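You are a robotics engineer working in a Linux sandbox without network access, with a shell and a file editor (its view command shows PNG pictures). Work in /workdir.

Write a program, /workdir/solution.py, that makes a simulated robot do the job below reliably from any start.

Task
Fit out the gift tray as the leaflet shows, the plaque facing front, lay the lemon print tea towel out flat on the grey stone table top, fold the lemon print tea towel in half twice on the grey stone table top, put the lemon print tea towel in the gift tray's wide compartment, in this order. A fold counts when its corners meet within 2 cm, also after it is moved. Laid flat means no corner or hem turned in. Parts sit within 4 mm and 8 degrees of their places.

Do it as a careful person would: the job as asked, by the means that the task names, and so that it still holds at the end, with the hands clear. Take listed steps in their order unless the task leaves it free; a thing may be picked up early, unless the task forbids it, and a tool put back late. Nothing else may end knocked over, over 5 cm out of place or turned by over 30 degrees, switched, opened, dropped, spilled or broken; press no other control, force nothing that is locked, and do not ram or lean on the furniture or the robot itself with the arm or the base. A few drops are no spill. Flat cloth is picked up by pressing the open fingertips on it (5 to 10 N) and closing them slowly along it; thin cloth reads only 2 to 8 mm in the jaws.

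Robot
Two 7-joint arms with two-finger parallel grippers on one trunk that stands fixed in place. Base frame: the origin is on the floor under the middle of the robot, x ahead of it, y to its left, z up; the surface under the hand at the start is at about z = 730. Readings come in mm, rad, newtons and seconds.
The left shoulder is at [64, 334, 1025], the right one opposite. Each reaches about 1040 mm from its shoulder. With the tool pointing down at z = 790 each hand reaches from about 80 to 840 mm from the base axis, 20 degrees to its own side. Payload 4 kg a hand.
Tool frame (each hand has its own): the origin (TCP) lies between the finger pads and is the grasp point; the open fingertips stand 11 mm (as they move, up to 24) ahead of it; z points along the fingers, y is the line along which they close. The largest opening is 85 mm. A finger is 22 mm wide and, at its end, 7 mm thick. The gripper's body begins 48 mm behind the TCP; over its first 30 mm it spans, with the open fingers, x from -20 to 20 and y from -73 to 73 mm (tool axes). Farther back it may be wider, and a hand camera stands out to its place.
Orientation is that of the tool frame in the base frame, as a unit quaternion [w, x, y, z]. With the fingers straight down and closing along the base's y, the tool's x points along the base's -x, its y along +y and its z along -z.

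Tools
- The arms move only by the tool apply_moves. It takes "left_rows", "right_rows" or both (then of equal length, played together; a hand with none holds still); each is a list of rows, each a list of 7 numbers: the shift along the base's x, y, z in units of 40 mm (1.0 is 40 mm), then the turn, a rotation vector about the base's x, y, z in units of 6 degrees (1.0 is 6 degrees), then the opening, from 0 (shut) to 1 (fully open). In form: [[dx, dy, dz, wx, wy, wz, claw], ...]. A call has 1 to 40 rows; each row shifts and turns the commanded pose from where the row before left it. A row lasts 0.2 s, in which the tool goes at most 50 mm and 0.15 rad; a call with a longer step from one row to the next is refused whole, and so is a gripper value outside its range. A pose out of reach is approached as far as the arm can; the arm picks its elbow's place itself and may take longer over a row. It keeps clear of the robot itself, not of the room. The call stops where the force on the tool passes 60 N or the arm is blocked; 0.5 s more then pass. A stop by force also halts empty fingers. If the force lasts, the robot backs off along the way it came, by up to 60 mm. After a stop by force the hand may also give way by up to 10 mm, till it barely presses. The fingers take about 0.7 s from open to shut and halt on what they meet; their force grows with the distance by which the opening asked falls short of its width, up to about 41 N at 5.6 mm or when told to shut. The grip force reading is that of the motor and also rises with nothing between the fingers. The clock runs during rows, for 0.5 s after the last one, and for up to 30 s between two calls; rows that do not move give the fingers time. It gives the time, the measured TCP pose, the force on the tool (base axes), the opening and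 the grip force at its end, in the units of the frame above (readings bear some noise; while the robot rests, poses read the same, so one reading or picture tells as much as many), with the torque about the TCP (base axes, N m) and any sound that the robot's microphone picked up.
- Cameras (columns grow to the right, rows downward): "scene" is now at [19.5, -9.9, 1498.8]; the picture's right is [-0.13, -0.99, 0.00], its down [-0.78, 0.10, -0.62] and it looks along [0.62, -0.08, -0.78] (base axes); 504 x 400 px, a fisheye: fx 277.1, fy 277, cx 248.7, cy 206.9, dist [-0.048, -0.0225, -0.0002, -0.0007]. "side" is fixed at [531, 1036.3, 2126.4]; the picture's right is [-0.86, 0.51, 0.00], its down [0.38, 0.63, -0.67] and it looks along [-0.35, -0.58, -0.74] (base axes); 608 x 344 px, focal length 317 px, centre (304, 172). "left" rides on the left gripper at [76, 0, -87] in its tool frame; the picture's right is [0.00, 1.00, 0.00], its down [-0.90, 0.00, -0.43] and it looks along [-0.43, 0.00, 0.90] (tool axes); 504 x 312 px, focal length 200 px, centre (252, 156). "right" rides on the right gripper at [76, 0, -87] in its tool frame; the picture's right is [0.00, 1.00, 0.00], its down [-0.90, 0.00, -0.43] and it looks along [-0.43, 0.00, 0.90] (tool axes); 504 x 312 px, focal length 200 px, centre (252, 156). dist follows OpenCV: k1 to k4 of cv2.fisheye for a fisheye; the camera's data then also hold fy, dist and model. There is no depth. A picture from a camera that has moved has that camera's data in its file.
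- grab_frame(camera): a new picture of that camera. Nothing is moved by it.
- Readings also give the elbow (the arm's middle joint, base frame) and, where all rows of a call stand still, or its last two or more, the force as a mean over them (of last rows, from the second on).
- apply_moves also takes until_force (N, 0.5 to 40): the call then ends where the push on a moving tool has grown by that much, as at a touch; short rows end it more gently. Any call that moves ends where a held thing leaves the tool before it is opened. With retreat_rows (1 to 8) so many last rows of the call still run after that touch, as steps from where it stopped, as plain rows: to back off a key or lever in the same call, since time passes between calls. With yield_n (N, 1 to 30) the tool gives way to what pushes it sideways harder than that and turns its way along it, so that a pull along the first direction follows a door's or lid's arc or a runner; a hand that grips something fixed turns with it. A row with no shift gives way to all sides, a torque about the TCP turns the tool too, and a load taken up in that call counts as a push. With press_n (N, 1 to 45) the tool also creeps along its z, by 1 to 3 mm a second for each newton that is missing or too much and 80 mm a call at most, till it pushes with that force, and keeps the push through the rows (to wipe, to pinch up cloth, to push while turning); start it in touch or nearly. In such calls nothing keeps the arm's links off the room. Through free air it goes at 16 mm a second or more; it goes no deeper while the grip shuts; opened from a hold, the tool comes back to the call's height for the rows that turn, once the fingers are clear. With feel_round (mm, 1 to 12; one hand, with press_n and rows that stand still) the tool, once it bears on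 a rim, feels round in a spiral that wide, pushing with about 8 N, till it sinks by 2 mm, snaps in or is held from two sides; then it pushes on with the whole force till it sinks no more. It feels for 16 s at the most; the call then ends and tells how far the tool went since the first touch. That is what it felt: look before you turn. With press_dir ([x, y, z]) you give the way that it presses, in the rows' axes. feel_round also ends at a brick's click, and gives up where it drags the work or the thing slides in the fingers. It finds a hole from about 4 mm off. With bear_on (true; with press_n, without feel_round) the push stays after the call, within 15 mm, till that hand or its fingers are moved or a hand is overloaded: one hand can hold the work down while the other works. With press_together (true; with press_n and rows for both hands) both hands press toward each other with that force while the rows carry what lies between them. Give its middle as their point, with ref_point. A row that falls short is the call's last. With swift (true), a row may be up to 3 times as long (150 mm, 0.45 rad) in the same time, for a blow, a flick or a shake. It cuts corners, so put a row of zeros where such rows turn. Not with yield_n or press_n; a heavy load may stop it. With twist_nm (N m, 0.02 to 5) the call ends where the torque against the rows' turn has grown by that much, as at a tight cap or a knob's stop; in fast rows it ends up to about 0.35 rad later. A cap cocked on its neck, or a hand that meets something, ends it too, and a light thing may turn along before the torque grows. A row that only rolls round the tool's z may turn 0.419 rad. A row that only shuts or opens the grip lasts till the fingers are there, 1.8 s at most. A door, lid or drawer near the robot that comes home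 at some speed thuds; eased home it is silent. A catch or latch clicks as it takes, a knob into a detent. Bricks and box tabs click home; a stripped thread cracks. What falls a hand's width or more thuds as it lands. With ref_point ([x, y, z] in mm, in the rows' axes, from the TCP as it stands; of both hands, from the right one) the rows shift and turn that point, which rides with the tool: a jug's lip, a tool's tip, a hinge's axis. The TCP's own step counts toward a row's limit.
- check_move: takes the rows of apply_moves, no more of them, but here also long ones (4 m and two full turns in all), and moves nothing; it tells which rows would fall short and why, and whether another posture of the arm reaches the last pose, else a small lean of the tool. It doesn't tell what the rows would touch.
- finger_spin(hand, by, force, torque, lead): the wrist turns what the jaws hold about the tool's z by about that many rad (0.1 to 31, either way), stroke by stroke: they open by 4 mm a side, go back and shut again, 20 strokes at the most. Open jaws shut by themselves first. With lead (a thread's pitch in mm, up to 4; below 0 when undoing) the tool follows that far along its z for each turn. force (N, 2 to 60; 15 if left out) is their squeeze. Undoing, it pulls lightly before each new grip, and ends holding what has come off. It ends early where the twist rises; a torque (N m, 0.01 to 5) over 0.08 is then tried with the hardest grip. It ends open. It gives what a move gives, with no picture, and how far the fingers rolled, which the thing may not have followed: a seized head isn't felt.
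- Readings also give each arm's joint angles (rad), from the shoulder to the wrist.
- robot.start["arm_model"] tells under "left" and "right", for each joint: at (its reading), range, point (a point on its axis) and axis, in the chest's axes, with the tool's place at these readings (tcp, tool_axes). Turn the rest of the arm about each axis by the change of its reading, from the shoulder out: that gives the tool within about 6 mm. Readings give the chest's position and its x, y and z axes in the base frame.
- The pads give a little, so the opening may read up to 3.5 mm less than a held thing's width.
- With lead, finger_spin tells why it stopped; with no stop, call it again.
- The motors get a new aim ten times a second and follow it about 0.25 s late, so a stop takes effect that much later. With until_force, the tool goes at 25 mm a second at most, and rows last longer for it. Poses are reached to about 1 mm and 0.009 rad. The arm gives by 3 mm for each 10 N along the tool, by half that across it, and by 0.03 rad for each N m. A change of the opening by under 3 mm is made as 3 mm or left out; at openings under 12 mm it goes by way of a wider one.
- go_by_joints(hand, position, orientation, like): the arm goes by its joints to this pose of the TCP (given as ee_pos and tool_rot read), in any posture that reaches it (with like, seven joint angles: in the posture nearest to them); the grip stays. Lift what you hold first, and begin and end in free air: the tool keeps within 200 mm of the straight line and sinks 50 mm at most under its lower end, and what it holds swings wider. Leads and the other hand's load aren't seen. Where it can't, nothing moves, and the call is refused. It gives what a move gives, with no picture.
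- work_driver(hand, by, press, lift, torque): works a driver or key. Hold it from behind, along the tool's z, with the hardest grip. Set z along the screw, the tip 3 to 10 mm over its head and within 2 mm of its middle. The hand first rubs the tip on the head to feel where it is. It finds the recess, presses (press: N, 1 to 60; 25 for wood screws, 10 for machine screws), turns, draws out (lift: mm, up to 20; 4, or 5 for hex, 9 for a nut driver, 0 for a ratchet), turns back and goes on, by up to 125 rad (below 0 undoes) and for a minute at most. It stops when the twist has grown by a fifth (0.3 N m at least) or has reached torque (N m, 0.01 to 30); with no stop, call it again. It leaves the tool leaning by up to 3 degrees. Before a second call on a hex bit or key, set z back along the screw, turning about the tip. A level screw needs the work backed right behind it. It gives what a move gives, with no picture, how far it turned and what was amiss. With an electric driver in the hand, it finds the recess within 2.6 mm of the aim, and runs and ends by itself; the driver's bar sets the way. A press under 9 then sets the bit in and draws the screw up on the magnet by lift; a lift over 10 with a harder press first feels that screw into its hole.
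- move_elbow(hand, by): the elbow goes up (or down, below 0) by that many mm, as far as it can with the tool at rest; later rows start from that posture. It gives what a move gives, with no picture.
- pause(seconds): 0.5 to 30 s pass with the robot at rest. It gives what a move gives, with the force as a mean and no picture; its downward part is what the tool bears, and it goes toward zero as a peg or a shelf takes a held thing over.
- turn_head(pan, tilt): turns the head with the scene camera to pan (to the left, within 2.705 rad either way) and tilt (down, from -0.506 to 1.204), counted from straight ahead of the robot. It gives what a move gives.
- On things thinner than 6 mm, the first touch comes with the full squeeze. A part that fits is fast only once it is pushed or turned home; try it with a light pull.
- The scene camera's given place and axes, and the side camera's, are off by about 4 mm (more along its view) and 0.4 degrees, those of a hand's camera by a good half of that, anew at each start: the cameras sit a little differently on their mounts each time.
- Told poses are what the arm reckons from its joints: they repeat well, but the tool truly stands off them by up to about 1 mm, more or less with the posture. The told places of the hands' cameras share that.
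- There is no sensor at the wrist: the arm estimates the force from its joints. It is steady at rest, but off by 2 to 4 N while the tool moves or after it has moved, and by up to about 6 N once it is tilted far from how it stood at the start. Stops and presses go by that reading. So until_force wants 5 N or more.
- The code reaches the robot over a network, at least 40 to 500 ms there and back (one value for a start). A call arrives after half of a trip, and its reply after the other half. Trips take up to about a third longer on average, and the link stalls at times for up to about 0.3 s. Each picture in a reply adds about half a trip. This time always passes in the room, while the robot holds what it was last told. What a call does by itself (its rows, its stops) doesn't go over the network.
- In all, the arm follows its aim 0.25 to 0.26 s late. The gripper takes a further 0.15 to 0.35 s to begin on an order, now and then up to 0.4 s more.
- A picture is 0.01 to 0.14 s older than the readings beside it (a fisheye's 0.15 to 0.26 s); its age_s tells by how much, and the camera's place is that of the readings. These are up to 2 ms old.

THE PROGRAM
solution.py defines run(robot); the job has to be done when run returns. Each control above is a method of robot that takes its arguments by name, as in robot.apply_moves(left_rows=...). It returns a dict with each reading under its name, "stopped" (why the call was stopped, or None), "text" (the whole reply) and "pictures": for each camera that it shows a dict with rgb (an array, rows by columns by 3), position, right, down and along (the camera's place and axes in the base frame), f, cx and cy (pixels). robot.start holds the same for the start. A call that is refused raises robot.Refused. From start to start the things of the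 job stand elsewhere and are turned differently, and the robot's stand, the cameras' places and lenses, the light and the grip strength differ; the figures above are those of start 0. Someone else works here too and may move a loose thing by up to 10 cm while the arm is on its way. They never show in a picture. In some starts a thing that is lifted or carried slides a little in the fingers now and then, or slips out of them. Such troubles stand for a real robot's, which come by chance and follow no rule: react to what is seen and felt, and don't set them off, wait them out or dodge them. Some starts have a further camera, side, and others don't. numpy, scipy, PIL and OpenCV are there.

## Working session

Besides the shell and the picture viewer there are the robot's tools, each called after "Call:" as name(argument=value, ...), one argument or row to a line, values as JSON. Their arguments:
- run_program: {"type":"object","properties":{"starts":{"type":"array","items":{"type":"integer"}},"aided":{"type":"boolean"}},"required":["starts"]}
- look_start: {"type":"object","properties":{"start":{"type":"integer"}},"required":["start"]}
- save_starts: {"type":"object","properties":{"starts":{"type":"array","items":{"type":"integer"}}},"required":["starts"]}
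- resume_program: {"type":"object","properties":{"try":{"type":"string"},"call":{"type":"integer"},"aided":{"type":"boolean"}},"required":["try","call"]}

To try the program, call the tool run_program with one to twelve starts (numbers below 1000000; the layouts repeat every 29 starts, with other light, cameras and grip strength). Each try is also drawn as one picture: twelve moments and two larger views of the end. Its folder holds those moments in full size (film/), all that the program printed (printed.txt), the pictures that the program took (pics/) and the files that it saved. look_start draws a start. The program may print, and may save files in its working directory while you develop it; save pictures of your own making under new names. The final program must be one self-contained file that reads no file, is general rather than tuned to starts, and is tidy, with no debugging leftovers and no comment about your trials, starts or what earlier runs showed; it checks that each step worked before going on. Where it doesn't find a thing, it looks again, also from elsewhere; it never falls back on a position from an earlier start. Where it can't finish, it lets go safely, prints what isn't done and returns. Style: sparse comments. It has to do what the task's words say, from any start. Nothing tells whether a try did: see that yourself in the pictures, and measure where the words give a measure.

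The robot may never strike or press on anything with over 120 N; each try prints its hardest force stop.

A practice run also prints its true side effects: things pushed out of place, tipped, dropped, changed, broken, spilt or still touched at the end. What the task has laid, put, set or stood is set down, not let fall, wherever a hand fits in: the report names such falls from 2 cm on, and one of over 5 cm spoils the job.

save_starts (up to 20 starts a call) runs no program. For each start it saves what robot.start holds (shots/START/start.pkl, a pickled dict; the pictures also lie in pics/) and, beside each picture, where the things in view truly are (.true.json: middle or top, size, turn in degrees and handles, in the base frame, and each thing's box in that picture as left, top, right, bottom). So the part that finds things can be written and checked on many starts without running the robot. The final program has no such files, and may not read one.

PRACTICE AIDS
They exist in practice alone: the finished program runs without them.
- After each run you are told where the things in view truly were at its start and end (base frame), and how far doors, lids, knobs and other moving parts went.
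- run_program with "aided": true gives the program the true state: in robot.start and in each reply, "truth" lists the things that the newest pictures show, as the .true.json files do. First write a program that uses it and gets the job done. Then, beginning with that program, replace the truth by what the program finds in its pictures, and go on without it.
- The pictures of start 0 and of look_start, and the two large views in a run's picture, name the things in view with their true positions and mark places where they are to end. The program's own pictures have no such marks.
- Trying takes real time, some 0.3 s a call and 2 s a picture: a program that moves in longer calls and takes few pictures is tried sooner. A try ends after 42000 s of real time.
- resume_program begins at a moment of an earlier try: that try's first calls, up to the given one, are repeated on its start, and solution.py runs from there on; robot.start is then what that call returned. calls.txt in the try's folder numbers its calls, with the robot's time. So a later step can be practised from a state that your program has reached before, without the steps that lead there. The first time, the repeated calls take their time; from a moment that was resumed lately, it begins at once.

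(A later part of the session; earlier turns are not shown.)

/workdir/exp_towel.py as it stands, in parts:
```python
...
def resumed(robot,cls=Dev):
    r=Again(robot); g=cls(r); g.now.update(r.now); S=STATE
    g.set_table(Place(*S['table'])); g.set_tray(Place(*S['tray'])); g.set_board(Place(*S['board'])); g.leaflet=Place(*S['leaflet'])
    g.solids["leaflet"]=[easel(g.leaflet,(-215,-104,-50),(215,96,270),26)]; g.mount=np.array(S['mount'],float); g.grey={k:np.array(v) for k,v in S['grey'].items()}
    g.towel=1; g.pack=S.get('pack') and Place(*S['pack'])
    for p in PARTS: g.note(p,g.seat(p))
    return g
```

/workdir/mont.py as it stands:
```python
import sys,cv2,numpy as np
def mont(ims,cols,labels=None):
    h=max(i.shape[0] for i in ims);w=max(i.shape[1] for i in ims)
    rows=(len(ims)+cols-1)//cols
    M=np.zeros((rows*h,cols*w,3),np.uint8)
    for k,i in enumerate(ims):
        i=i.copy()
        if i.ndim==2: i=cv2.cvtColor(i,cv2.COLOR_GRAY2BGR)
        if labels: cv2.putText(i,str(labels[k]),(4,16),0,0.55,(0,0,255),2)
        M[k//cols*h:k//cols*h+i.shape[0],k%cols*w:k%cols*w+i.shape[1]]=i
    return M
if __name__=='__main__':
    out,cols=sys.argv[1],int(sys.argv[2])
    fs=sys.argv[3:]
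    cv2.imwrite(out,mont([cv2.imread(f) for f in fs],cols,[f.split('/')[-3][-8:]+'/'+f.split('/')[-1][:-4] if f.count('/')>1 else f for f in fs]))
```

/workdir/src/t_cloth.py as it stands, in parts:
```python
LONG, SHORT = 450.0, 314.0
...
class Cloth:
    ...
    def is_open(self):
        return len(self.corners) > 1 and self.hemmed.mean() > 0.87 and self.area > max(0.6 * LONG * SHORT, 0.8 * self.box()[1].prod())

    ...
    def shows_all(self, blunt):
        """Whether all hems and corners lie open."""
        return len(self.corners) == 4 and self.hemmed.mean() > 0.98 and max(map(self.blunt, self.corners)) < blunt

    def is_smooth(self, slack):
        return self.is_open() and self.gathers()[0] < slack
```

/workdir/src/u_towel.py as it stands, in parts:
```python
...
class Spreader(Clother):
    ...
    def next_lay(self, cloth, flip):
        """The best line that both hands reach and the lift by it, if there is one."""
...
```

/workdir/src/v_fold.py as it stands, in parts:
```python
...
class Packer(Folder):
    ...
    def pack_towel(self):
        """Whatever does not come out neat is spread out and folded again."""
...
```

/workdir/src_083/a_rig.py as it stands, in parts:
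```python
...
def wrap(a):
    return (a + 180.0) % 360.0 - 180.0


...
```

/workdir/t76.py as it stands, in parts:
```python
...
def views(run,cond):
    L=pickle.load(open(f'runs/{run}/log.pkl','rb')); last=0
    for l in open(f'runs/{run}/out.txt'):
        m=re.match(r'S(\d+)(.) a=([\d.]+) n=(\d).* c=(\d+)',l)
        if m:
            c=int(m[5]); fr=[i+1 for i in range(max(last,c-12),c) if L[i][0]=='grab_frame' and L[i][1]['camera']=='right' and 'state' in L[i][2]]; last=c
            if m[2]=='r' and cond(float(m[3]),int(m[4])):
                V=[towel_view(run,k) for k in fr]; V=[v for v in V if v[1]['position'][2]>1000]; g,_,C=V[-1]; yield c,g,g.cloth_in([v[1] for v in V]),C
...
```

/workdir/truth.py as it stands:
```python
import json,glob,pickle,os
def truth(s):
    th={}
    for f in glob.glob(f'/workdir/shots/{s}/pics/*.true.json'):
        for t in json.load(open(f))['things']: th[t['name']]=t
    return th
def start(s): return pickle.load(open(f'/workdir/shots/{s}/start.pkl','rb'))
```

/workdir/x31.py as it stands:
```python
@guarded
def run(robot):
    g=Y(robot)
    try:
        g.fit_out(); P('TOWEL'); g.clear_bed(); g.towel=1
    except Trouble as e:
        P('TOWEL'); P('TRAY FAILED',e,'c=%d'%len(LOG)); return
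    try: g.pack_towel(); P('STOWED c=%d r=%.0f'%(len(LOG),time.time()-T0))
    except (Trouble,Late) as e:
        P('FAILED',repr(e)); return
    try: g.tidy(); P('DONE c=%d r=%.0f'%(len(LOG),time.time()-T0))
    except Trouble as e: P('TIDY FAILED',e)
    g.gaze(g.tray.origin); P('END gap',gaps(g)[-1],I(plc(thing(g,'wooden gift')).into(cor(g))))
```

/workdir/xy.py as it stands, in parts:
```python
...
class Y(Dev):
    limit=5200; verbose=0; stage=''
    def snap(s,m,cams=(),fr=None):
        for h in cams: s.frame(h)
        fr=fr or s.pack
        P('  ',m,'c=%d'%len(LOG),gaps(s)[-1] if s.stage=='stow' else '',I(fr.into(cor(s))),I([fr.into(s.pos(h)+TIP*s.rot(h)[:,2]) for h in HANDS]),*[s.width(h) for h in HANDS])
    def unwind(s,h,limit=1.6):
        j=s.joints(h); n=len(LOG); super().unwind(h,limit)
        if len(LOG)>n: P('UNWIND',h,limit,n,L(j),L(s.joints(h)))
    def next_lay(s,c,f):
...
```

```bash
cd /workdir && cat src/t_cloth.py
```

```text
LONG, SHORT = 450.0, 314.0
STITCH, STRIPE, INSET, FLAP = 3.0, 14.0, 17.0, 53.0


def left_of(d):
    return np.cross(UP, d)


def unburnt(pic):
    """The picture with what is too bright for the camera counted as very bright."""
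    colour = pic["colour"].copy()
    burnt = pic["rgb"][..., :2].min(-1) >= 249
    colour[burnt] *= np.maximum(1.35 / colour[burnt, :1], 1)
    return dict(pic, colour=colour)


def cloth_mask(colour, usable, step):
    """The towel and its stripe. Where glare takes the cream away, cloth is what is lighter than the table nearby."""
    light, yellow, red = tints(colour, 0.7)
    cream = opened((yellow > 0.13) & (red < 0.045) & (light > 0.3) & usable, 1)
    lemon = opened((yellow > 0.45) & (red < 0.03 + 0.08 * yellow) & usable, 1)
    bare = (usable & ~near(cream | (yellow < -0.16), 35 / step) & (light > 0.6)).astype(np.float32)
    ground = cv2.GaussianBlur(colour[..., 0] * bare, (0, 0), 25 / step) + 1e-4
    ground /= cv2.GaussianBlur(bare, (0, 0), 25 / step) + 1e-4
    bright = (colour[..., 0] > 1.13 * np.maximum(ground, 1)) & usable
    around = cv2.morphologyEx(colour[..., 0], cv2.MORPH_CLOSE, disc(9 / step))
    stripe = (yellow < 0.03) & (colour[..., 0] < 0.72 * around) & closed(cream | bright, 9 / step)
    stripe |= (yellow < -0.2) & usable & near(cream | bright, 7 / step)
    glare = bright & (near(stripe, 11 / step) | near(lemon, 24 / step) | (yellow > 0.045) & near(lemon, 75 / step))
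    parts = [b for b in blobs(closed(cream | stripe | lemon | glare, 2)) if (b & lemon).sum() > 300 / step ** 2]
    if not parts:
        raise Trouble("the towel is not in view")
    mask = opened(ndimage.binary_fill_holes(parts[0]), 2)
    return mask, stripe & mask


def outline_of(sheet, mask):
    """Evenly spaced points round a mask, with the mask to their left."""
    rim = max(cv2.findContours(mask.astype(np.uint8), cv2.RETR_EXTERNAL, cv2.CHAIN_APPROX_NONE)[0], key=len)
    line = sheet.point(ndimage.gaussian_filter1d(rim[:, 0, ::-1].astype(float), 1.5, axis=0, mode="wrap"))
    if np.cross(line, np.roll(line, -1, 0))[:, 2].sum() < 0:
        line = line[::-1]
    line = np.vstack([line, line[:1]])
    arc = np.r_[0, np.cumsum(np.linalg.norm(np.diff(line, axis=0), axis=1))]
    return np.stack([np.interp(np.arange(0, arc[-1], STITCH), arc, line[:, i]) for i in range(3)], 1)


class Nook:
    """A point of the outline with the ways onward and back from it; true for a corner of the towel itself."""

    def __init__(self, index, tip, onward, back, true):
        self.index, self.tip, self.onward, self.back, self.true = index, tip, onward, back, true
        self.inward = unit(onward + back + 0.2 * left_of(onward - back))


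class Line:
    """Two points to hang the towel from, left and right as seen toward its nearer end, with the flap between them and that end."""

    def __init__(self, left, right, flap, cost):
        self.ends, self.flap, self.cost = (left, right), flap, cost
        wide = norm(left - right) > SHORT + 10
        self.width, self.length = (LONG, SHORT) if wide else (SHORT, LONG)
        self.pairs = [self.ends] if flap else [self.ends, self.ends[::-1]]

    def flip(self):
        """Makes it a line by which the towel is laid on its other face."""
        self.pairs, self.flap = [self.ends[::-1]], 0


class Cloth:
    """The towel as it shows from above: its outline, where that is a hem with its blue stripe, and its corners."""

    def __init__(self, sheet, colour, seen, allowed):
        self.sheet, self.colour, self.seen = sheet, colour, seen
        self.mask, self.stripe = cloth_mask(colour, seen & allowed, sheet.step)
        self.area = self.mask.sum() * sheet.step ** 2
        self.middle = sheet.points[self.mask].mean(0)
        self.depth = cv2.distanceTransform(self.mask.astype(np.uint8), cv2.DIST_L2, 5) * sheet.step
        self.outline = outline_of(sheet, self.mask)
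        way = unit(self.shifted(4) - self.shifted(-4))
        inside = self.outline + np.arange(5, 22, 1.5)[:, None, None] * left_of(way)
        striped = sheet.sample(self.stripe, inside).max(0) > 0.4
        self.hemmed = ndimage.uniform_filter1d(striped.astype(float), 11, mode="wrap") > 0.55
        a, b = unit(self.outline - self.shifted(-13)), unit(self.shifted(13) - self.outline)
        self.bend = np.degrees(np.arctan2(np.cross(a, b)[:, 2], (a * b).sum(1)))
        peaks = (self.bend > 52) & (self.bend == ndimage.maximum_filter1d(self.bend, 41, mode="wrap"))
        self.tips = [self.nook_at(k) for k in np.flatnonzero(peaks)]
        self.corners = [nook for nook in self.tips if nook.true]

    def shifted(self, count):
        return np.roll(self.outline, -count, 0)

    def nook_at(self, k):
        n, runs = len(self.outline), (np.arange(3, 24), -np.arange(3, 24))
        ways = [unit(self.outline[(k + run[15:]) % n].mean(0) - self.outline[(k + run[:5]) % n].mean(0)) for run in runs]
        true = min(self.hemmed[(k + run) % n].mean() for run in runs) > 0.7
        return Nook(k, self.outline[k], *ways, bool(true))

    def hem_lines(self):
        """For each end of the towel, the line nearest to it that joins two straight hems, if there is one."""
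        spots = np.flatnonzero(ndimage.minimum_filter1d(self.hemmed, 19, mode="wrap") & (abs(self.bend) < 16))
        if not len(spots):
            return
        points, ways = self.outline[spots], unit(self.shifted(10) - self.shifted(-10))[spots]
        along, across = (np.einsum("knx,kx->kn", self.outline - points[:, None], axis) for axis in (ways, left_of(ways)))
        ahead, behind = ((sense * along * (across < 45)).max(1) for sense in (1, -1))
        chords, forward = points - points[:, None], unit(ways[:, None] - ways)
        skew = abs((unit(chords) * forward).sum(-1))
        fits = (ways @ ways.T < -0.85) & ((chords * left_of(forward)).sum(-1) > 220) & (skew < 0.2)
        fits &= (np.minimum(ahead[:, None], behind) >= FLAP) & (np.maximum(ahead[:, None], behind) < 0.36 * (ahead + behind))
        while fits.any():
            i, j = np.unravel_index(np.where(fits, ahead[:, None] + behind + 100 * skew, np.inf).argmin(), fits.shape)
            end = np.roll(self.hemmed, -spots[i])[:(spots[j] - spots[i]) % len(self.outline)]
            sharp = sum(norm(corner.tip - points[k]) < 80 and self.blunt(corner) < 10 for corner in self.corners for k in (i, j))
            flap = max(ahead[i], behind[j])
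            yield Line(*(points[k] + INSET * left_of(ways[k]) for k in (j, i)), flap, flap / 20 - 2 * sharp - 3 * end.mean())
            fits &= forward @ forward[i, j] < 0.7

    def tip_lines(self, opening):
        """Lines between two outermost points; good ones are long, have little cloth ahead and hems behind them."""
        n, run = len(self.outline), np.arange(5, 40)
        for j, i in {tuple(int(np.argmax(self.outline @ direction(yaw + off))) for off in (50, -50)) for yaw in range(0, 360, 15)}:
            left, right = self.outline[[j, i]]
            forward = left_of(unit(right - left))
            worth = min(norm(left - right), SHORT) - max(norm(left - right) - LONG, 0) * 3 - 2 * ((self.outline - left) @ forward).max()
            worth += 90 * (self.hemmed[(j + run) % n].mean() + self.hemmed[i - run].mean())
            worth += 60 * sum(norm(corner.tip - tip) < 25 for corner in self.corners for tip in (left, right))
            yield Line(*(self.room_for(tip, forward, opening) for tip in (left, right)), 0, 20 - worth / 40)

    def room_for(self, tip, way, opening):
        """The point nearest to a tip at which both open fingertips stand on the cloth."""
        grid = np.stack(np.meshgrid(np.arange(-90, 91, 2.0), np.arange(-90, 91, 2.0), [0.0]), -1).reshape(-1, 3)
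        feet = np.array([s * (opening / 2 + 6) * way + t * 9 * left_of(way) for s in (-1, 1) for t in (-1, 1)])
        depth = self.sheet.sample(self.depth, tip + grid[:, None] + feet).min(1)
        return tip + grid[np.argmin(np.linalg.norm(grid, axis=1) + 1000 * (depth < 2))]

    def box(self):
        """The least rectangle round the outline: its frame, with y the axis nearer to the base's y, and its size."""
        middle, size, angle = cv2.minAreaRect(self.outline[:, :2].astype(np.float32))
        quarters = int(round(angle / 90))
        return Place(at(middle, self.middle[2]), angle - 90 * quarters), np.roll(size, quarters)

    def quad(self):
        """The four outermost points: near right, far right, far left, near left."""
        flat = self.box()[0].into(self.outline)
        return self.outline[np.argmax(flat[:, :2] @ np.array([[-1, 1, 1, -1], [-1, -1, 1, 1]]), 0)]

    def squared(self, reach=32):
        """The same corners, taken where the sides next to them would meet."""
        quad, corners = self.quad(), []
        for corner, before, after in zip(quad, np.roll(quad, 1, 0), np.roll(quad, -1, 0)):
            ways = unit([before - corner, after - corner])
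            normals = np.array([left_of(way) for way in ways])[:, :2]
            points = np.array([self.rim(corner + reach * way, inward)[:2] for way, inward in zip(ways, ways[::-1])])
            corners.append(at(np.linalg.pinv(normals) @ (normals * points).sum(1), corner[2]))
        return np.array(corners)

    def rim(self, point, inward):
        """Where the line through a point close to the outline crosses it."""
        line = self.outline - point
        close = (abs(line @ left_of(inward)) < 9) & (abs(line @ inward) < 60)
        return point + inward * (np.median(line[close] @ inward) if close.any() else 0)

    def outermost(self, point, way, radius):
        """The point of the outline round this one that lies farthest this way."""
        close = self.outline[np.linalg.norm(self.outline - point, axis=1) < radius]
        best = max(close, key=lambda p: p @ way, default=point)
        return best if norm(best - point) < radius - 2 * STITCH else point

    def across(self, a, b, inset):
        """On the line through two points close to the outline, the two that lie this far within it."""
        return np.array([self.rim(p, unit(q - p)) + inset * unit(q - p) for p, q in ((a, b), (b, a))])

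    def recess(self, k):
        """How far the corner of the top layer, known by its stripe, stays behind this one of the four outermost."""
        corner, after, _, before = np.roll(self.squared(), -k, 0)
        ways, depths, offsets = unit([before - corner, after - corner]), np.arange(5, 62.0), []
        for way, inward in zip(ways, ways[::-1]):
            share = self.sheet.sample(self.stripe, corner + depths[:, None, None] * inward + np.arange(36, 68.0)[:, None] * way).mean(1)
            offsets.append(max(depths[share > 0.45], default=np.inf) - STRIPE)
        return 1.4 * np.array(offsets)

    def blunt(self, corner):
        """How far a corner stays behind the point where its two hems would meet."""
        n = len(self.outline)
        a, b = (self.outline[(corner.index + run) % n].mean(0) for run in (np.arange(8, 24), -np.arange(8, 24)))
        normals = np.array([left_of(corner.onward), left_of(corner.back)])[:, :2]
        meet = np.linalg.lstsq(normals, [normals[0] @ a[:2], normals[1] @ b[:2]], rcond=None)[0]
        return float((corner.tip[:2] - meet) @ corner.inward[:2])

    def mitres(self):
        """For an open towel: frames at the points where its hems meet, with x inward."""
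        sharp = [corner.tip - self.blunt(corner) * corner.inward for corner in self.corners]
        tips = np.array([next((p for p in sharp if norm(p - tip) < 45), tip) for tip in self.squared(65)])
        return [Place(tip, heading(unit(a - tip) + unit(b - tip))) for tip, a, b in zip(tips, np.roll(tips, 1, 0), np.roll(tips, -1, 0))]

    def is_open(self):
        return len(self.corners) > 1 and self.hemmed.mean() > 0.87 and self.area > max(0.6 * LONG * SHORT, 0.8 * self.box()[1].prod())

    def gathers(self):
        """For an open towel: by how much its most gathered side is short, and two points between which to pull that out."""
        tips = np.array([place.origin for place in self.mitres()])
        sides = np.linalg.norm(np.roll(tips, -1, 0) - tips, axis=1)
        short = np.maximum(np.roll([LONG, SHORT] * 2, int(sides[1::2].sum() > sides[::2].sum())) - sides, 1)
        k = short.argmax()
        a, b, c, d = np.roll(tips, -k, 0)
        share = max(short[k - 2] / (short[k] + short[k - 2]), 0.1)
        return short[k], self.across(a + share * (d - a), b + share * (c - b), 10)

    def is_oblong(self, size, slack):
        corners = self.squared()
        sides = np.linalg.norm(np.roll(corners, -1, 0) - corners, axis=1)
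        return abs(sides + 4 - np.tile(size, 2)).max() < slack + 4 and abs(self.area / self.box()[1].prod() - 1) < 0.14

    def shows_all(self, blunt):
        """Whether all hems and corners lie open."""
        return len(self.corners) == 4 and self.hemmed.mean() > 0.98 and max(map(self.blunt, self.corners)) < blunt

    def is_smooth(self, slack):
        return self.is_open() and self.gathers()[0] < slack
```

```bash
cd /workdir && cat t76.py && cat fk2.py && cat t8.py && cat src/[a-z]_*.py > /tmp/final.py && (python3 -m pyflakes /tmp/final.py || true) && cat src/a_rig.py
```

```text
from lib import *
import re
def views(run,cond):
    L=pickle.load(open(f'runs/{run}/log.pkl','rb')); last=0
    for l in open(f'runs/{run}/out.txt'):
        m=re.match(r'S(\d+)(.) a=([\d.]+) n=(\d).* c=(\d+)',l)
        if m:
            c=int(m[5]); fr=[i+1 for i in range(max(last,c-12),c) if L[i][0]=='grab_frame' and L[i][1]['camera']=='right' and 'state' in L[i][2]]; last=c
            if m[2]=='r' and cond(float(m[3]),int(m[4])):
                V=[towel_view(run,k) for k in fr]; V=[v for v in V if v[1]['position'][2]>1000]; g,_,C=V[-1]; yield c,g,g.cloth_in([v[1] for v in V]),C
if __name__=='__main__':
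  ims=[];labs=[]
  for run in sys.argv[1:]:
    for c,g,cl,C in views(run,lambda a,n:a>.66 and n<4):
        M=np.array([p.origin for p in cl.mitres()])
        print(run[-3:],c,'a%.2f n%d hem%.2f fill%.2f'%(cl.area/LONG/SHORT,len(cl.corners),cl.hemmed.mean(),cl.area/cl.box()[1].prod()),'OPEN %.0f'%cl.gathers()[0] if cl.is_open() else '',np.linalg.norm((M[:,None]-C)[...,:2],axis=2).min(1).round().astype(int))
        if cl.hemmed.mean()>.8:
            im=np.clip(cl.colour*150,0,255).astype(np.uint8)[...,::-1].copy(); ix=lambda p:tuple(int(v) for v in np.round(cl.sheet.index(p)[::-1]))
            for p in M: cv2.circle(im,ix(p),4,(0,0,255),2)
            for p in cl.gathers()[1]: cv2.circle(im,ix(p),4,(255,0,0),-1)
            k=int(np.clip(cl.sheet.index(cl.middle)[1]-190,0,im.shape[1]-380)); ims.append(cv2.resize(im[10:330,k:k+380][::-1,::-1],None,fx=.66,fy=.66,interpolation=cv2.INTER_AREA)); labs.append('%s %d %s'%(run[-3:],c,'O'*int(cl.is_open())))
  cv2.imwrite('v/b.png',mont(ims,6,labs))
"""runs the towel part of solution.py (a resume build) against the kinematic stand-in"""
from fake import *
os.makedirs('/tmp/fk',exist_ok=True); os.chdir('/tmp/fk')
G=runpy.run_path('/workdir/solution.py'); G=G['resumed'].__globals__; S=G['STATE']; form=[(240,0),(157,225)]
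b=Bot(S['s']%29,lambda b:form); b.go_by_joints=lambda **a:b.reply(); am=b.apply_moves
def moves(**a):
    am(**a)
    for h in lib.HANDS: b.now[h+'_gripper_width']=max(b.now[h+'_gripper_width'],4.1)
    return b.reply(stopped='touch' if a.get('until_force',99)<10 else None)
b.apply_moves=moves
G['TRUTH']['towel']=dict(name='towel',own_corners=np.zeros((4,3)),lies_open=0,top_z=0)
class Z(G['Y']):
    def view_bed(s,t=None,*a):
        form[0]=b.table.into(s.bed.origin if t is None else t)[:2]
        if t is None: form[1]=(157,225) if s.n>3 else (157,212) if s.n>1 else (90,150)
        return super().view_bed(t,*a)
    def folded(s,size,*a): form[1]=np.array(size)/2; return super().folded(size,*a)
    def view_tray(s): form[0]=b.table.into(s.tray.out([-46,0,0]))[:2]; return super().view_tray()
    def find_tray(s): pass
    def slide(s,*a): return G['Slider'].slide(s,*a)
g=G['resumed'](b,Z); g.homes={'tray':g.tray,'board':g.board}; g.verbose=1
try:
    g.pack_towel(); g.take_out(); g.loosen(g.view_bed()); g.unwind('left',0); g.wait('left'); g.wait('right'); g.grip(lib.HANDS,0); g.put_down(); g.wait('left'); g.grip('left',0); g.put_down(); g.tidy()
finally: print(''.join(l[:90].rstrip()+'\n' for l in open('out.txt') if l[:3] not in('   ',)))
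from lib import *
import time
LF=pickle.load(open('leaflets.pkl','rb'))
def world(s,cls=Fitter):
    g=cls(Still(start(s))); T=truth(s); g.set_table(tbl(s)); g.set_tray(plc(T['wooden gift tray'])); g.set_board(plc(T['cup board']))
    g.solids['leaflet']=[easel(plc(LF[s]) if s in LF else g.table.inner([600,-290,0],-90),(-215,-104,-50),(215,96,270),26)]
    for p in PARTS:
        o=T[NAMES[p.name]]; g.note(p,Place(o['centre'],o['yaw']-(90 if p is PLAQUE else 0),p.lying if o['tilt']>10 else 0))
    return g
if __name__=='__main__':
  for s in range(29):
    g=world(s); txt=[]; t0=time.time()
    for p in PARTS:
        t=''
        for k in range(4):
            try: c,f=g.plan(p)
            except Trouble: t+='NONE'; break
            t+='%s%.1f@%d%s%s>'%('L' if c.hand=='left' else '',c.cost,PITCHES[c.pitch],'W' if c.across==60 else '','ly' if c.target.place.tilt>1 else ''); g.note(p,c.target.place)
            if f: break
        g.note(p,g.seat(p)); txt.append(t[:-1] if t.count('>')>1 or c.cost>1 or 'NONE' in t else '.')
    print(s,' '.join(txt))
from contextlib import suppress
from itertools import product

import numpy as np
import cv2
from scipy import ndimage
from scipy.optimize import least_squares, minimize
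from scipy.spatial.transform import Rotation

HANDS = ("left", "right")
SIDE = {"left": 1, "right": -1}
JAW = 85.0
CAMERA_AT = np.array([76.0, 0.0, -87.0])
UP = np.array([0.0, 0.0, 1.0])
DOWN = [0, 0, -1]
UPRIGHT = np.zeros(3)


class Trouble(Exception):
    pass


class Slipped(Trouble):
    pass


class Lost(Trouble):
    pass


def other(h):
    return HANDS[h == "left"]


def unit(v):
    v = np.asarray(v, float)
    return v / np.maximum(np.linalg.norm(v, axis=-1, keepdims=True), 1e-9)


def norm(v):
    return float(np.linalg.norm(v))


def wrap(a):
    return (a + 180.0) % 360.0 - 180.0


def heading(v):
    return float(np.degrees(np.arctan2(v[1], v[0])))


def direction(yaw):
    return np.array([np.cos(np.radians(yaw)), np.sin(np.radians(yaw)), 0.0])


def at(p, z):
    return np.array([p[0], p[1], z], float)


def turn(axis, degrees):
    return Rotation.from_rotvec(unit(axis) * np.radians(degrees)).as_matrix()


def rotvec(R):
    return Rotation.from_matrix(R).as_rotvec()


def tool(yaw, pitch=0.0, roll=0.0):
    """Fingers down, camera side toward yaw; pitch swings the fingertips toward the camera side."""
    down = np.diag([1.0, -1.0, -1.0])
    return turn(UP, yaw) @ turn([0, 1, 0], -pitch) @ turn([1, 0, 0], roll) @ down


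class Rig:
    """The robot, with its newest readings and the poses that were last commanded."""

    def __init__(self, robot):
        self.robot = robot
        self.now = dict(robot.start)
        self.aim = {h: self.pose(h) for h in HANDS}
        self.claw = {h: float(np.clip(self.width(h) / JAW, 0, 1)) for h in HANDS}

    def call(self, name, **args):
        reply = getattr(self.robot, name)(**args)
        self.now.update(reply)
        self.reply = reply
        return reply

    def pos(self, h):
        return np.array(self.now[h + "_ee_pos"], float)

    def rot(self, h):
        w, x, y, z = self.now[h + "_tool_rot"]
        return Rotation.from_quat([x, y, z, w]).as_matrix()

    def pose(self, h):
        return self.pos(h), self.rot(h)

    def width(self, h):
        return float(self.now[h + "_gripper_width"])

    def force(self, h):
        return np.array(self.now[h + "_contact_force"], float)

    def joints(self, h):
        return np.array(self.now[h + "_joint angles"], float)

    def play(self, tracks, **options):
        """Plays equally long lists of (position, rotation, claw), one entry a row."""
        n = len(next(iter(tracks.values())))
        for i in range(0, n, 40):
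            rows = {}
            for h, track in tracks.items():
                p0, R0 = self.aim[h]
                rows[h + "_rows"] = []
                for p, R, claw in track[i:i + 40]:
                    row = [*((p - p0) / 40), *(np.degrees(rotvec(R @ R0.T)) / 6), np.clip(claw, 0, 1)]
                    rows[h + "_rows"].append([round(float(v), 5) for v in row])
                    p0, R0 = p, R
                self.aim[h], self.claw[h] = (p0, R0), claw
            reply = self.call("apply_moves", **rows, **options)
            stopped, short = reply["stopped"], "out of reach" in reply["text"]
            if short and not all(self.there(h, *self.aim[h], 10, 5) for h in tracks):
                stopped = stopped or "out of reach"
            if stopped or short or "press_n" in options:
                for h in tracks:
                    self.aim[h] = self.pose(h)
            if stopped and "left the tool" in stopped:
                raise Slipped("a thing slips out of the fingers")
            if stopped:
                return stopped
        return None

    def move(self, goals, step=45.0, swing=8.0, **options):
        """Moves one or both hands through equally many waypoints (position, rotation[, claw])."""
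        tracks = {h: [] for h in goals}
        last = {h: (*self.aim[h], self.claw[h]) for h in goals}
        for k in range(len(next(iter(goals.values())))):
            legs, n = {}, 1
            for h, way in goals.items():
                p0, R0, c0 = last[h]
                p = p0 if way[k][0] is None else np.asarray(way[k][0], float)
                R = R0 if way[k][1] is None else way[k][1]
                c = way[k][2] if len(way[k]) > 2 else c0
                w = rotvec(R @ R0.T)
                n = max(n, int(np.ceil(norm(p - p0) / step)), int(np.ceil(np.degrees(norm(w)) / swing)))
                legs[h], last[h] = (p0, R0, p, w, c), (p, R, c)
            for h, (p0, R0, p, w, c) in legs.items():
                for t in np.arange(1, n + 1) / n:
                    tracks[h].append((p0 + t * (p - p0), Rotation.from_rotvec(t * w).as_matrix() @ R0, c))
        return self.play(tracks, **options)

    def go(self, h, p=None, R=None, claw=None, **options):
        return self.move({h: [(p, R, self.claw[h] if claw is None else claw)]}, **options)

    def grip(self, hands, opening, rows=1, **options):
        hands = [hands] if isinstance(hands, str) else hands
        return self.play({h: [(*self.aim[h], c) for c in np.linspace(self.claw[h], opening / JAW, rows + 1)[1:]]
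                          for h in hands}, **options)

    def frame(self, camera):
        return self.call("grab_frame", camera=camera)["pictures"][camera]
python3.13: No module named pyflakes
```

```bash
cd /workdir && cat ex.sh && cat build.py && ls x3*.py && cat x34.py | head -30; sed -n 1,80p lib.py
```

```text
(cat xy.py $1; echo "PARAMS=$2") > x_.py; python3 build.py x_.py $3 $4 && python3 -m py_compile solution.py
"""build.py EXP [RUN CALL]: solution.py from src + dev wrappers; embeds the state of RUN at CALL for a resume"""
import sys,glob,pickle,base64
txt=''.join(open(f).read() for f in sorted(glob.glob('src/[a-y]_*.py')))
state=None
if len(sys.argv)>2:
    from t8 import *
    run,call=sys.argv[2],int(sys.argv[3]); s=int(run.split('start')[1].split('_')[0]); Lg=pickle.load(open(f'runs/{run}/log.pkl','rb'))[:call]
    state=next((e[2]['state'] for e in Lg[::-1] if 'state' in e[2]),None)
    if state is None:
        g=world(s%29); f=lambda p:(p.origin.tolist(),p.yaw); _,F=replay(run,Seer); o=[o for o in F if o[0]=='right'][-4]; prep(g,o)
        state=dict(table=f(g.table),tray=f(g.tray),board=f(g.board),leaflet=f(plc(LF[s%29])),mount=[0]*6,grey={'right':g.grey['right'].tolist()})
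    st=start(s%29); state['start']={k:st[k] for k in ('arm_model','chest position','left_joint angles','right_joint angles')}; state['s']=s
txt+='\nSTATE=%r\n'%(state,)
open('solution.py','w').write(txt+''.join(open(f).read() for f in ('exp_head.py','exp_tray.py','exp_towel.py',sys.argv[1])))
x3.py
x30.py
x31.py
x32.py
x33.py
x34.py
x35.py
x36.py
@guarded
def run(robot):
    g=resumed(robot,Y); cloth=g.view_bed()
    # slanting looks at the corners
    corners=cloth.squared()
    for k,c in enumerate(corners):
        inward=unit(unit(corners[k-1]-c)+unit(corners[(k+1)%4]-c))
        for pitch in (65,):
            try:
                pic=g.look('right',c,190,heading(inward)+np.array([0,20,-20]),pitch); t=min(cor(g),key=lambda q:norm(q-c))
                P('look',k,len(LOG),'slope %.2f'%((c-pic['position'])@inward/(pic['position']-c)[2]),I(t-c))
            except Trouble as e: P('nolook',k)
    g.park('right',30)
    a, b, c, d = np.roll(corners, int(norm(corners[0] - corners[1]) < norm(corners[1] - corners[2])), 0)
    ends, start, hang = cloth.across((a + b) / 2, (c + d) / 2, INSET + 1), -LONG / 4 - 80, (LONG - PINCH) / 2
    pairs = [pair + 2 * left_of(unit(pair[0] - pair[1])) for pair in (ends, ends[::-1])]
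    lift = g.best_lift(pairs, [(place, drape(start, hang - LONG / 4, hang)) for place in g.folding_places(-start)])[1]
    g.pinch_both(lift, (PINCH, 58, 66), (a + d - b - c) / 2 @ unit(ends[1] - ends[0]) - 3.5)
    g.carry(lift.rise(), 24); place=g.pack=lift.place
    g.carry({h:w[:-7] for h,w in lift.onward().items()},24); P('hanging',len(LOG))
    edge, askew, end = -g.table.into(place.origin)[0], wrap(g.table.yaw - place.yaw), hang-LONG/4
    P('edge',edge,askew)
    def go(path,step=24,show=True):
        g.carry(lift.stops(None,[(place.out([x,0,z]),lift.swing+s*askew) for x,z,s in path]),step)
        if show: P('  ',I(path[-1][:2]),I(place.into(cor(g))))
    tail=[(end-100,96,0.3),(end-40,32,0.1),(end-12,14,0),(end,5,0)]
    for n,(kind,*q) in enumerate(PARAMS):
        P(kind,q)
        if n: go([(end-20,60,0),(-40,180,0),(-110,250,0)],show=False)
        if kind=='B':
import glob,json,pickle,os,sys
exec(''.join(open(f).read() for f in sorted(glob.glob('/workdir/src/[a-y]_*.py'))))
from mont import mont
from truth import truth,start
def loadpic(f):
    p=json.load(open(f[:-4]+'.json'))
    p={k:(np.array(v,float) if isinstance(v,list) else v) for k,v in p.items()}
    p['rgb']=cv2.imread(f)[...,::-1].copy()
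    return p
def lastrun(k=-1): return sorted(glob.glob('/workdir/runs/*'),key=lambda f:int(os.path.basename(f).split('_')[0]))[k]
def ortho(pic,c,half,res,z):
    a=np.arange(-half,half,res)
    X,Y=np.meshgrid(c[0]-a,c[1]-a,indexing='ij')
    uv=project(pic,np.stack([X,Y,X*0+z],-1)).astype(np.float32)
    return cv2.remap(pic['rgb'],uv[...,0],uv[...,1],cv2.INTER_CUBIC)[...,::-1].copy()
def tbl(s):
    T=truth(s%29)['grey stone table top']; y=T['yaw']-90; return Place(at(T['top'],730)-400*direction(y),y)
def rpose(r,h):
    w,x,y,z=r[h+'_tool_rot']; return np.array(r[h+'_ee_pos']),Rotation.from_quat([x,y,z,w]).as_matrix()
class Still:
    def __init__(s,st): s.start=st
def replay(run,cls,s=None):
    """yields (g, camera, prepared picture, log entry) for each grab_frame of a run"""
    s=int(run.split('start')[1]) if s is None else s; g=cls(Still(start(s%29))); L=pickle.load(open(f'/workdir/runs/{run}/log.pkl','rb'))
    fs=[f for f in sorted(glob.glob(f'/workdir/runs/{run}/pics/*.png')) if not os.path.basename(f).startswith('000')]; k=0; out=[]
    for e in L:
        g.now.update(e[2])
        if e[0]=='grab_frame':
            if k<len(fs): out.append((e[1]['camera'],fs[k],dict(g.now),e))
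            k+=1
    return g,out
def prep(g,o): g.now=o[2]; return g.prepared(o[0],loadpic(o[1]))
def err(a,b): return np.r_[b.into(a.origin)[:2],wrap(a.yaw-b.yaw)].round(1).tolist() if a is not None else None
def plc(o): return Place(at(o['centre'],730),o['yaw'])
NAMES={'divider':'tray divider','plaque':'gift plaque','candle':'citrus candle','green cup':'green gift cup','yellow cup':'yellow gift cup','blue cup':'blue gift cup'}
def tagged(run,cls=None):
    """(g, tag, prepared picture getter, truth) for the right camera's pictures of an aided tray run"""
    s=int(run.split('start')[1]); g,F=replay(run,cls or Finder); g.set_table(tbl(s)); L=pickle.load(open(f'/workdir/runs/{run}/log.pkl','rb'))
    g.mount=next((e[2]['mount'] for e in L if 'mount' in e[2]),np.zeros(6)); T=dict(truth(s%29))
    for o in F:
        T.update({t['name']:t for t in o[3][2].get('truth',[])})
        if o[0]!='right': continue
        g.set_tray(plc(T['wooden gift tray'])); g.set_board(plc(T['cup board']))
        if 'right' not in g.grey: prep(g,o)
        yield g,o[3][2].get('tag',('',)),(lambda o=o:remounted(prep(g,o),g.mount)),dict(T)
L1=lambda v,n=0:str(np.round(np.nan_to_num(v,posinf=99),n).astype(int if n==0 else float).tolist()).replace(' ','')
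def towel_view(run,call):
    """(g, prepared picture, true corners) of a grab in the towel part of an aided run"""
    s=int(run.split('start')[1].split('_')[0]); Lg=pickle.load(open(f'/workdir/runs/{run}/log.pkl','rb'))
    fs=[f for f in sorted(glob.glob(f'/workdir/runs/{run}/pics/*.png')) if not os.path.basename(f).startswith('000')]
    idx=[i+1 for i,e in enumerate(Lg) if e[0]=='grab_frame']; fs=fs[-len(idx):]; g=Packer(Still(start(s%29)))
    for e in Lg[:call]: g.now.update(e[2])
    e=Lg[call-1]; S=next(x[2]['state'] for x in Lg[call-1:] if 'state' in x[2]); g.set_table(Place(*S['table'])); g.set_tray(Place(*S['tray'])); g.set_board(Place(*S['board'])); g.leaflet=Place(*S['leaflet'])
    g.solids["leaflet"]=[easel(g.leaflet,(-215,-104,-50),(215,96,270),26)]; g.mount=np.array(S['mount'],float); g.grey={k:np.array(v) for k,v in S['grey'].items()}; g.pack=S.get('pack') and Place(*S['pack'])
    t=[o for o in e[2].get('truth') or [] if 'towel' in o['name']]
    return g,g.prepared(e[1]['camera'],loadpic(fs[idx.index(call)])),np.array(t[0]['own_corners']) if t else None
```

```bash
cd /workdir && cat > x37.py <<'E'
@guarded
def run(robot):
    g=resumed(robot,Y); g.pack_towel()
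E
./ex.sh x37.py "0" 074_start181 397 && time timeout 500 python3 fk2.py 2>&1 | tail -50
```

```text
FOLD2 [232,160,231,160] 0.99 [1,3] gap 0 c=2154
S83r a=0.27 n=4 [227, 158, 226, 159] [3, 2, 2, 1] hem=1.00 c=2184 t=3686 r=127 [[-218, 262
FOLD2 [232,160,231,160] 0.99 [1,3] gap 0 c=2184
S84r a=0.27 n=4 [227, 158, 226, 159] [3, 2, 2, 1] hem=1.00 c=2214 t=3726 r=129 [[-218, 262
FOLD2 [232,160,231,160] 0.99 [1,3] gap 0 c=2214
S85r a=0.27 n=4 [227, 158, 226, 159] [3, 2, 2, 1] hem=1.00 c=2244 t=3766 r=130 [[-218, 262
FOLD2 [232,160,231,160] 0.99 [1,3] gap 0 c=2244
X stow the fingers do not get all layers of the folded towel
TAKE OUT
TRAY 1.00 [225,157,227,155] [1,1] gap 0 [[-420,-470,-730],[-420,-470,-730],[-420,-470,-730
TRAY 1.00 [225,157,227,155] [1,1] gap 0 [[-420,-470,-730],[-420,-470,-730],[-420,-470,-730
TRAY 1.00 [225,157,227,155] [1,1] gap 0 [[-420,-470,-730],[-420,-470,-730],[-420,-470,-730
S86r a=1.01 n=4 [309, 446, 311, 448] [4, 3, 1, 3] hem=1.00 c=2318 t=3901 r=134 [[-218, 262
S87r a=1.01 n=4 [309, 446, 311, 448] [4, 3, 1, 3] hem=1.00 c=2335 t=3940 r=136 [[-218, 262
S88r a=0.51 n=4 [220, 314, 221, 312] [3, 3, 3, 5] hem=1.00 c=2350 t=3976 r=137 [[-218, 262
FOLD1 [225,316,225,316] 0.99 [1,3] [3,3] gap [0,0] c=2350
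S89l a=0.49 n=3 c=2369 t=4006 r=138 [[-218, 262, -730], [-218, 262, -730], [-218, 262, -73
S90r a=0.27 n=4 [229, 155, 228, 156] [3, 2, 2, 2] hem=1.00 c=2388 t=4030 r=140 [[-218, 262
FOLD2 [233,160,231,160] 0.99 [3,3] gap 0 c=2388
S91r a=0.27 n=4 [227, 158, 226, 159] [3, 2, 2, 1] hem=1.00 c=2405 t=4066 r=142 [[-218, 262
FOLD2 [232,160,231,160] 0.99 [1,3] gap 0 c=2405
S92r a=0.27 n=4 [227, 158, 226, 159] [3, 2, 2, 1] hem=1.00 c=2435 t=4106 r=143 [[-218, 262
FOLD2 [232,160,231,160] 0.99 [1,3] gap 0 c=2435
S93r a=0.27 n=4 [227, 158, 226, 159] [3, 2, 2, 1] hem=1.00 c=2465 t=4146 r=144 [[-218, 262
FOLD2 [232,160,231,160] 0.99 [1,3] gap 0 c=2465
S94r a=0.27 n=4 [227, 158, 226, 159] [3, 2, 2, 1] hem=1.00 c=2495 t=4186 r=146 [[-218, 262
FOLD2 [232,160,231,160] 0.99 [1,3] gap 0 c=2495
X stow the fingers do not get all layers of the folded towel

Traceback (most recent call last):
  File "/workdir/fk2.py", line 23, in <module>
    g.pack_towel(); g.take_out(); g.loosen(g.view_bed()); g.unwind('left',0); g.wait('left'); g.wait('right'); g.grip(lib.HANDS,0); g.put_down(); g.wait('left'); g.grip('left',0); g.put_down(); g.tidy()
    ~~~~~~~~~~~~^^
  File "/workdir/solution.py", line 2611, in pack_towel
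    raise last
  File "/workdir/solution.py", line 2606, in pack_towel
    return self.stow(slack)
           ~~~~~~~~~^^^^^^^
  File "/workdir/solution.py", line 2769, in stow
    def stow(s,*a): return s.named('stow',super().stow,*a)
                           ~~~~~~~^^^^^^^^^^^^^^^^^^^^^^^^
  File "/workdir/solution.py", line 2764, in named
    try: return f(*a)
                ~^^^^
  File "/workdir/solution.py", line 2574, in stow
    self.lift_in(self.take_pack(slack + 3))
                 ~~~~~~~~~~~~~~^^^^^^^^^^^
  File "/workdir/solution.py", line 2540, in take_pack
    raise Trouble("the fingers do not get all layers of the folded towel")
<run_path>.Trouble: the fingers do not get all layers of the folded towel
real	2m27.490s
user	2m21.915s
sys	0m4.770s
```

```bash
cd /workdir && cat exp_towel.py && cat exp_head.py && cat tw.sh
```

```text
def tw(g): return thing(g,'towel')
def cor(g): return np.array(tw(g)['own_corners'])
T0=time.time()
def say(g,m):
    P('%s c=%d t=%.0f r=%.0f'%(m,len(LOG),g.now['time'],time.time()-T0),(g.table.into(cor(g))).round().astype(int).tolist(),tw(g)['lies_open'],g.width('left'),g.width('right'))
def show_cloth(c,extra=()):
    im=np.clip(c.colour*150,0,255).astype(np.uint8)[...,::-1].copy(); im[~c.seen]//=3
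    ix=lambda p:tuple(int(v) for v in np.round(c.sheet.index(p)[::-1]))
    for p,h in zip(c.outline,c.hemmed):
        if not h: cv2.circle(im,ix(p),1,(255,0,255),-1)
    for n in c.tips: cv2.circle(im,ix(n.tip),7,(0,0,255) if n.true else (255,255,255),2)
    for p in extra: cv2.drawMarker(im,ix(np.array(p)),(0,0,0),cv2.MARKER_TILTED_CROSS,9,1)
    return im
def calls():
    return len(LOG)
class Dev(TrayDev,Packer):
    n=0; im=None
    def frame(s,c):
        r=super().frame(c); f=lambda p:(p.origin.tolist(),p.yaw)
        if getattr(s,'towel',0): LOG[-1][2]['state']=dict(table=f(s.table),tray=f(s.tray),board=f(s.board),leaflet=f(s.leaflet),pack=s.pack and f(s.pack),mount=s.mount.tolist(),grey={k:v.tolist() for k,v in s.grey.items()})
        return r
    def save(s):
        k=int(np.clip(s.last.sheet.index(s.last.middle)[1]-204,0,s.im.shape[1]-407)); cv2.imwrite('cloth_%02d.png'%s.n,s.im[:400,k:k+407][::-1,::-1])
    def cloth_seen(s,*a,**k):
        c=super().cloth_seen(*a,**k); s.n+=1; s.last=c; s.im=show_cloth(c,cor(s)); s.save()
        q=c.corners; say(s,'S%d%s a=%.2f n=%d'%(s.n,a[0][0],c.area/LONG/SHORT,len(q))+(' %s %s hem=%.2f'%([round(norm(a.tip-b.tip)) for a,b in zip(q,q[1:]+q[:1])],[round(c.blunt(k)) for k in q],c.hemmed.mean()) if len(q)==4 else ''))
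        return c
    def pinch(s,poses,*a,**k):
        for h,pose in poses.items() if s.im is not None else ():
            tip=pose[0]+TIP*pose[1][:,2]; ix=lambda p:tuple(int(v) for v in np.round(s.last.sheet.index(p)[::-1]))
            o=(a[0] if a else PINCH)/2+3
            for e in (o,-o): cv2.line(s.im,ix(tip+e*pose[1][:,1]-11*unit(at(pose[1][:,0],0))),ix(tip+e*pose[1][:,1]+11*unit(at(pose[1][:,0],0))),(255,0,0) if h=='left' else (0,0,0),3)
            s.save()
        w=super().pinch(poses,*a,**k); P('   pinch',*['%s %s/%.0f'%(h,s.width(h),s.now[h+'_grasp_force']) for h in poses]); return w
    def slide(s,name,a,b,*k):
        n=len(LOG); tr=lambda:plc(thing(s,'wooden gift' if name=='tray' else 'cup board')); e0=err(a,tr()); r=super().slide(name,a,b,*k)
        P('   slid',name,'seen',e0,round(norm(a.origin-b.origin)),round(wrap(b.yaw-a.yaw)),'F',max(round(norm(e[2].get(h+'_contact_force',0))) for e in LOG[n:] for h in HANDS),'MISS'*(r is a)); return r
    def carry(s,ways,*a,**k):
        r=super().carry(ways,*a,**k)
        if k: P('   stretched',[s.width(h) for h in ways],'%.0f'%norm(s.tip('left')-s.tip('right')),'taut' if r else '')
        return r
    def lay_anew(s,line,lift):
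        P('   lay flap %.0f cost %.1f span %.0f yaw %.0f swing %.0f'%(line.flap,line.cost,norm(np.subtract(*line.ends)),wrap(lift.place.yaw-s.table.yaw),lift.swing)); super().lay_anew(line,lift)
    def smooth(s,a,b): P('   smooth %.0f %.0f'%(a,norm(b[0]-b[1]))); return super().smooth(a,b)
    def loosen(s,c): P('   loosen'); super().loosen(c)
    def put_down(s):
        import sys
        if sys.exc_info()[1]: P('   PD',str(sys.exc_info()[1])[:130])
        super().put_down()
def gaps(g):
    c=cor(g); return sorted(round(norm(c[i]-c[j])) for i in range(4) for j in range(i))
class Again:
    def __init__(s,robot):
        s.r=robot; s.start=dict(robot.start); s.start.update(robot.pause(seconds=0.5)); now=dict(s.start); s.start.update(STATE['start']); s.now=now
        s.start['pictures']={'scene':{'position':np.array([20,0,1499.])}}; s.start['truth']=robot.start.get('truth')
    def __getattr__(s,k): return getattr(s.r,k)
def resumed(robot,cls=Dev):
    r=Again(robot); g=cls(r); g.now.update(r.now); S=STATE
    g.set_table(Place(*S['table'])); g.set_tray(Place(*S['tray'])); g.set_board(Place(*S['board'])); g.leaflet=Place(*S['leaflet'])
    g.solids["leaflet"]=[easel(g.leaflet,(-215,-104,-50),(215,96,270),26)]; g.mount=np.array(S['mount'],float); g.grey={k:np.array(v) for k,v in S['grey'].items()}
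    g.towel=1; g.pack=S.get('pack') and Place(*S['pack'])
    for p in PARTS: g.note(p,g.seat(p))
    return g
import time,pickle
LOG=[]; TRUTH={}
_call=Rig.call
OUT=open('out.txt','w')
def P(*a): print(*a,file=OUT,flush=True)
def call(self,name,**a):
    t=time.time(); r=_call(self,name,**a)
    for o in r.get('truth') or []: TRUTH[o['name']]=o
    LOG.append((name,a,{k:v for k,v in r.items() if k!='pictures'},time.time()-t))
    if name=='grab_frame': pickle.dump(LOG,open('log.pkl','wb'))
    odd=[l[:130] for l in r['text'].split('\n') if 'short' in l or ('stopped' in l and 'as was asked' not in l)]
    if odd and name!='check_move': P('  !',len(LOG),odd)
    return r
Rig.call=call
def thing(g,n):
    for o in g.robot.start.get('truth') or []: TRUTH.setdefault(o['name'],o)
    for t in TRUTH.values():
        if n in t['name']: return t
NAMES={'divider':'tray divider','plaque':'gift plaque','candle':'citrus candle','green cup':'green gift cup','yellow cup':'yellow gift cup','blue cup':'blue gift cup'}
def err(a,b): return np.r_[b.into(a.origin)[:2],wrap(a.yaw-b.yaw)].round(1).tolist() if a is not None else None
def plc(o): return Place(at(o['centre'],730),o['yaw'])
def true_place(g,part):
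    o=thing(g,NAMES[part.name]); return Place(o['centre'],o['yaw']-(90 if part is PLAQUE else 0),o['tilt'] if o['tilt']>10 else 0)
def L(v,n=1): return np.round(v,n).tolist()
T0=time.time()
def guarded(f):
    def run(robot):
        try: f(robot)
        except Exception:
            import traceback; P(traceback.format_exc()[-200:])
        pickle.dump(LOG,open('log.pkl','wb'))
    return run
# tw.sh RUN [starts]: towel part of the logs, compact
r=$1; shift
for d in $( [ $# -gt 0 ] && for s in $@; do echo runs/${r}_start$s; done || ls -d runs/${r}_start* ); do echo -n "== ${d##*start} "; sed -n "/^${FROM:-TOWEL}/,\$p" $d/out.txt | sed '/^S[0-9]/s/\[\[.*\]\]//; s/ c=.* r=[0-9]*//; s/ 8[45]\.[0-9] 8[45]\.[0-9]//; s/^\(S[0-9]*\)r a=/\1 /; s/\(hem=[0-9.]*\|n=[0-3]\) [01]\.[0-9]*$/\1/; s/ hem=1.00//; s/ cost [-0-9.]*//; s/ left / /; s/ swing [-0-9]*//; s/\/[0-9]*//g; s/, /,/g; s/lay flap /f/; s/ span / /; s/ yaw / /; s/\.0\([],]\)/\1/g; s/put_down \(Trouble\|Slipped\): \(the\|a\)/PD/' | cut -c1-150 | grep -v '^  !\|^TOWEL\|stretched\|^   pinch\|^   carried\|^  File\|^    [a-z~^ ]' | tr '\n' '|' | sed 's/  */ /g'; echo; done
```

```bash
cd /workdir && cat > t78.py <<'E'
from t76 import *
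import time
for run in ['082_start194','082_start196','082_start199']:
    for c,g,cl,C in views(run,lambda a,n:a>.72):
        t=time.time(); r=[g.next_lay(cl,f) for f in (False,True)]
        print(run[-3:],c,'a%.2f n%d'%(cl.area/LONG/SHORT,len(cl.corners)),cl.is_open(),cl.is_smooth(12),cl.shows_all(17),[x and (round(x[0].flap),round(x[1].swing),round(wrap(x[1].place.yaw-g.table.yaw))) for x in r],'%.1f'%(time.time()-t))
E
timeout 400 python3 t78.py | tail -30
cat > /tmp/t.py <<'E'
import ast,sys,builtins
src=open('/tmp/final.py').read(); t=ast.parse(src)
attrs={n.attr for n in ast.walk(t) if isinstance(n,ast.Attribute) and isinstance(n.value,ast.Name) and n.value.id in('self','cloth','flap','line','lift') and isinstance(n.ctx,ast.Load)}
defs={n.name for n in ast.walk(t) if isinstance(n,(ast.FunctionDef,ast.ClassDef))}|{n.attr for n in ast.walk(t) if isinstance(n,ast.Attribute) and isinstance(n.ctx,ast.Store)}|{n.id for n in ast.walk(t) if isinstance(n,ast.Name) and isinstance(n.ctx,ast.Store)}|{a.arg for n in ast.walk(t) if isinstance(n,ast.arguments) for a in n.args+n.kwonlyargs+[x for x in (n.vararg,n.kwarg) if x]}
print('undefined attrs',attrs-defs)
names={n.id for n in ast.walk(t) if isinstance(n,ast.Name) and isinstance(n.ctx,ast.Load)}
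print('undefined names',names-defs-set(dir(builtins)))
used=names|{n.attr for n in ast.walk(t) if isinstance(n,ast.Attribute) and isinstance(n.ctx,ast.Load)}
print('unused',{n.name for n in ast.walk(t) if isinstance(n,(ast.FunctionDef,ast.ClassDef))}-used, {x.id for n in t.body if isinstance(n,ast.Assign) for x in ast.walk(n.targets[0]) if isinstance(x,ast.Name)}-used)
E
cp /tmp/t.py lint.py; python3 lint.py
```

```text
194 246 a0.85 n2 False False False [(55, 90, -180), (0, 90, 0)] 1.3
194 267 a0.79 n4 True False True [(53, -2, 90), (0, -2, -90)] 0.9
194 283 a1.01 n4 True False True [(55, 1, -180), (0, -3, 90)] 1.1
194 301 a1.04 n4 True True True [(54, 1, 0), (0, 1, -180)] 0.6
194 324 a1.04 n4 True True True [(54, 0, -90), (0, 0, 90)] 0.9
194 386 a0.94 n4 True False True [(54, -4, 0), (0, -4, -180)] 0.6
194 399 a1.04 n5 True True False [(55, -4, 0), (0, -4, -180)] 0.6
194 458 a1.05 n3 True True False [(56, -6, 0), (0, -6, -180)] 0.5
194 474 a0.78 n2 True False False [(56, 2, 0), (0, 2, -180)] 0.5
194 508 a0.79 n3 True False False [(54, -3, -90), (0, -3, 90)] 0.9
194 524 a1.01 n3 True False False [(55, -3, -90), (0, -3, 90)] 0.9
194 540 a0.78 n4 True False True [(55, 1, 0), (0, 1, -180)] 0.5
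194 558 a0.98 n3 True False False [(60, 1, -90), (0, 1, 90)] 0.9
194 581 a0.88 n2 True False False [(56, -3, -180), (0, -3, 0)] 0.5
196 267 a0.85 n2 False False False [(55, 0, -180), (0, 0, 0)] 0.6
196 282 a0.77 n4 True False True [(55, -5, -180), (0, -5, 0)] 1.2
196 300 a0.98 n4 True False True [(55, -4, 0), (0, -4, -180)] 0.7
196 316 a1.00 n4 True True True [(54, -3, 0), (0, -3, -180)] 0.6
196 338 a1.00 n4 True True True [(55, -3, -90), (0, -3, 0)] 3.3
undefined attrs set()
undefined names {'suppress', 'ndimage', 'minimize', 'trouble', 'Rotation', 'cv2', 'least_squares', 'np', 'product'}
unused {'spheres'} set()
```

```bash
cd /workdir && grep -n "spheres" src/*.py; sed -i 's/limit=5200/limit=6000/' xy.py && cat xy.py x31.py > x_.py && python3 build.py x_.py && python3 -m py_compile solution.py
```

```text
src/c_arm.py:54:def spheres(middles, radii):
src/c_arm.py:55:    """Signed distance to a set of spheres."""
src/e_see.py:49:    """The pixels that none of these spheres cover."""
```

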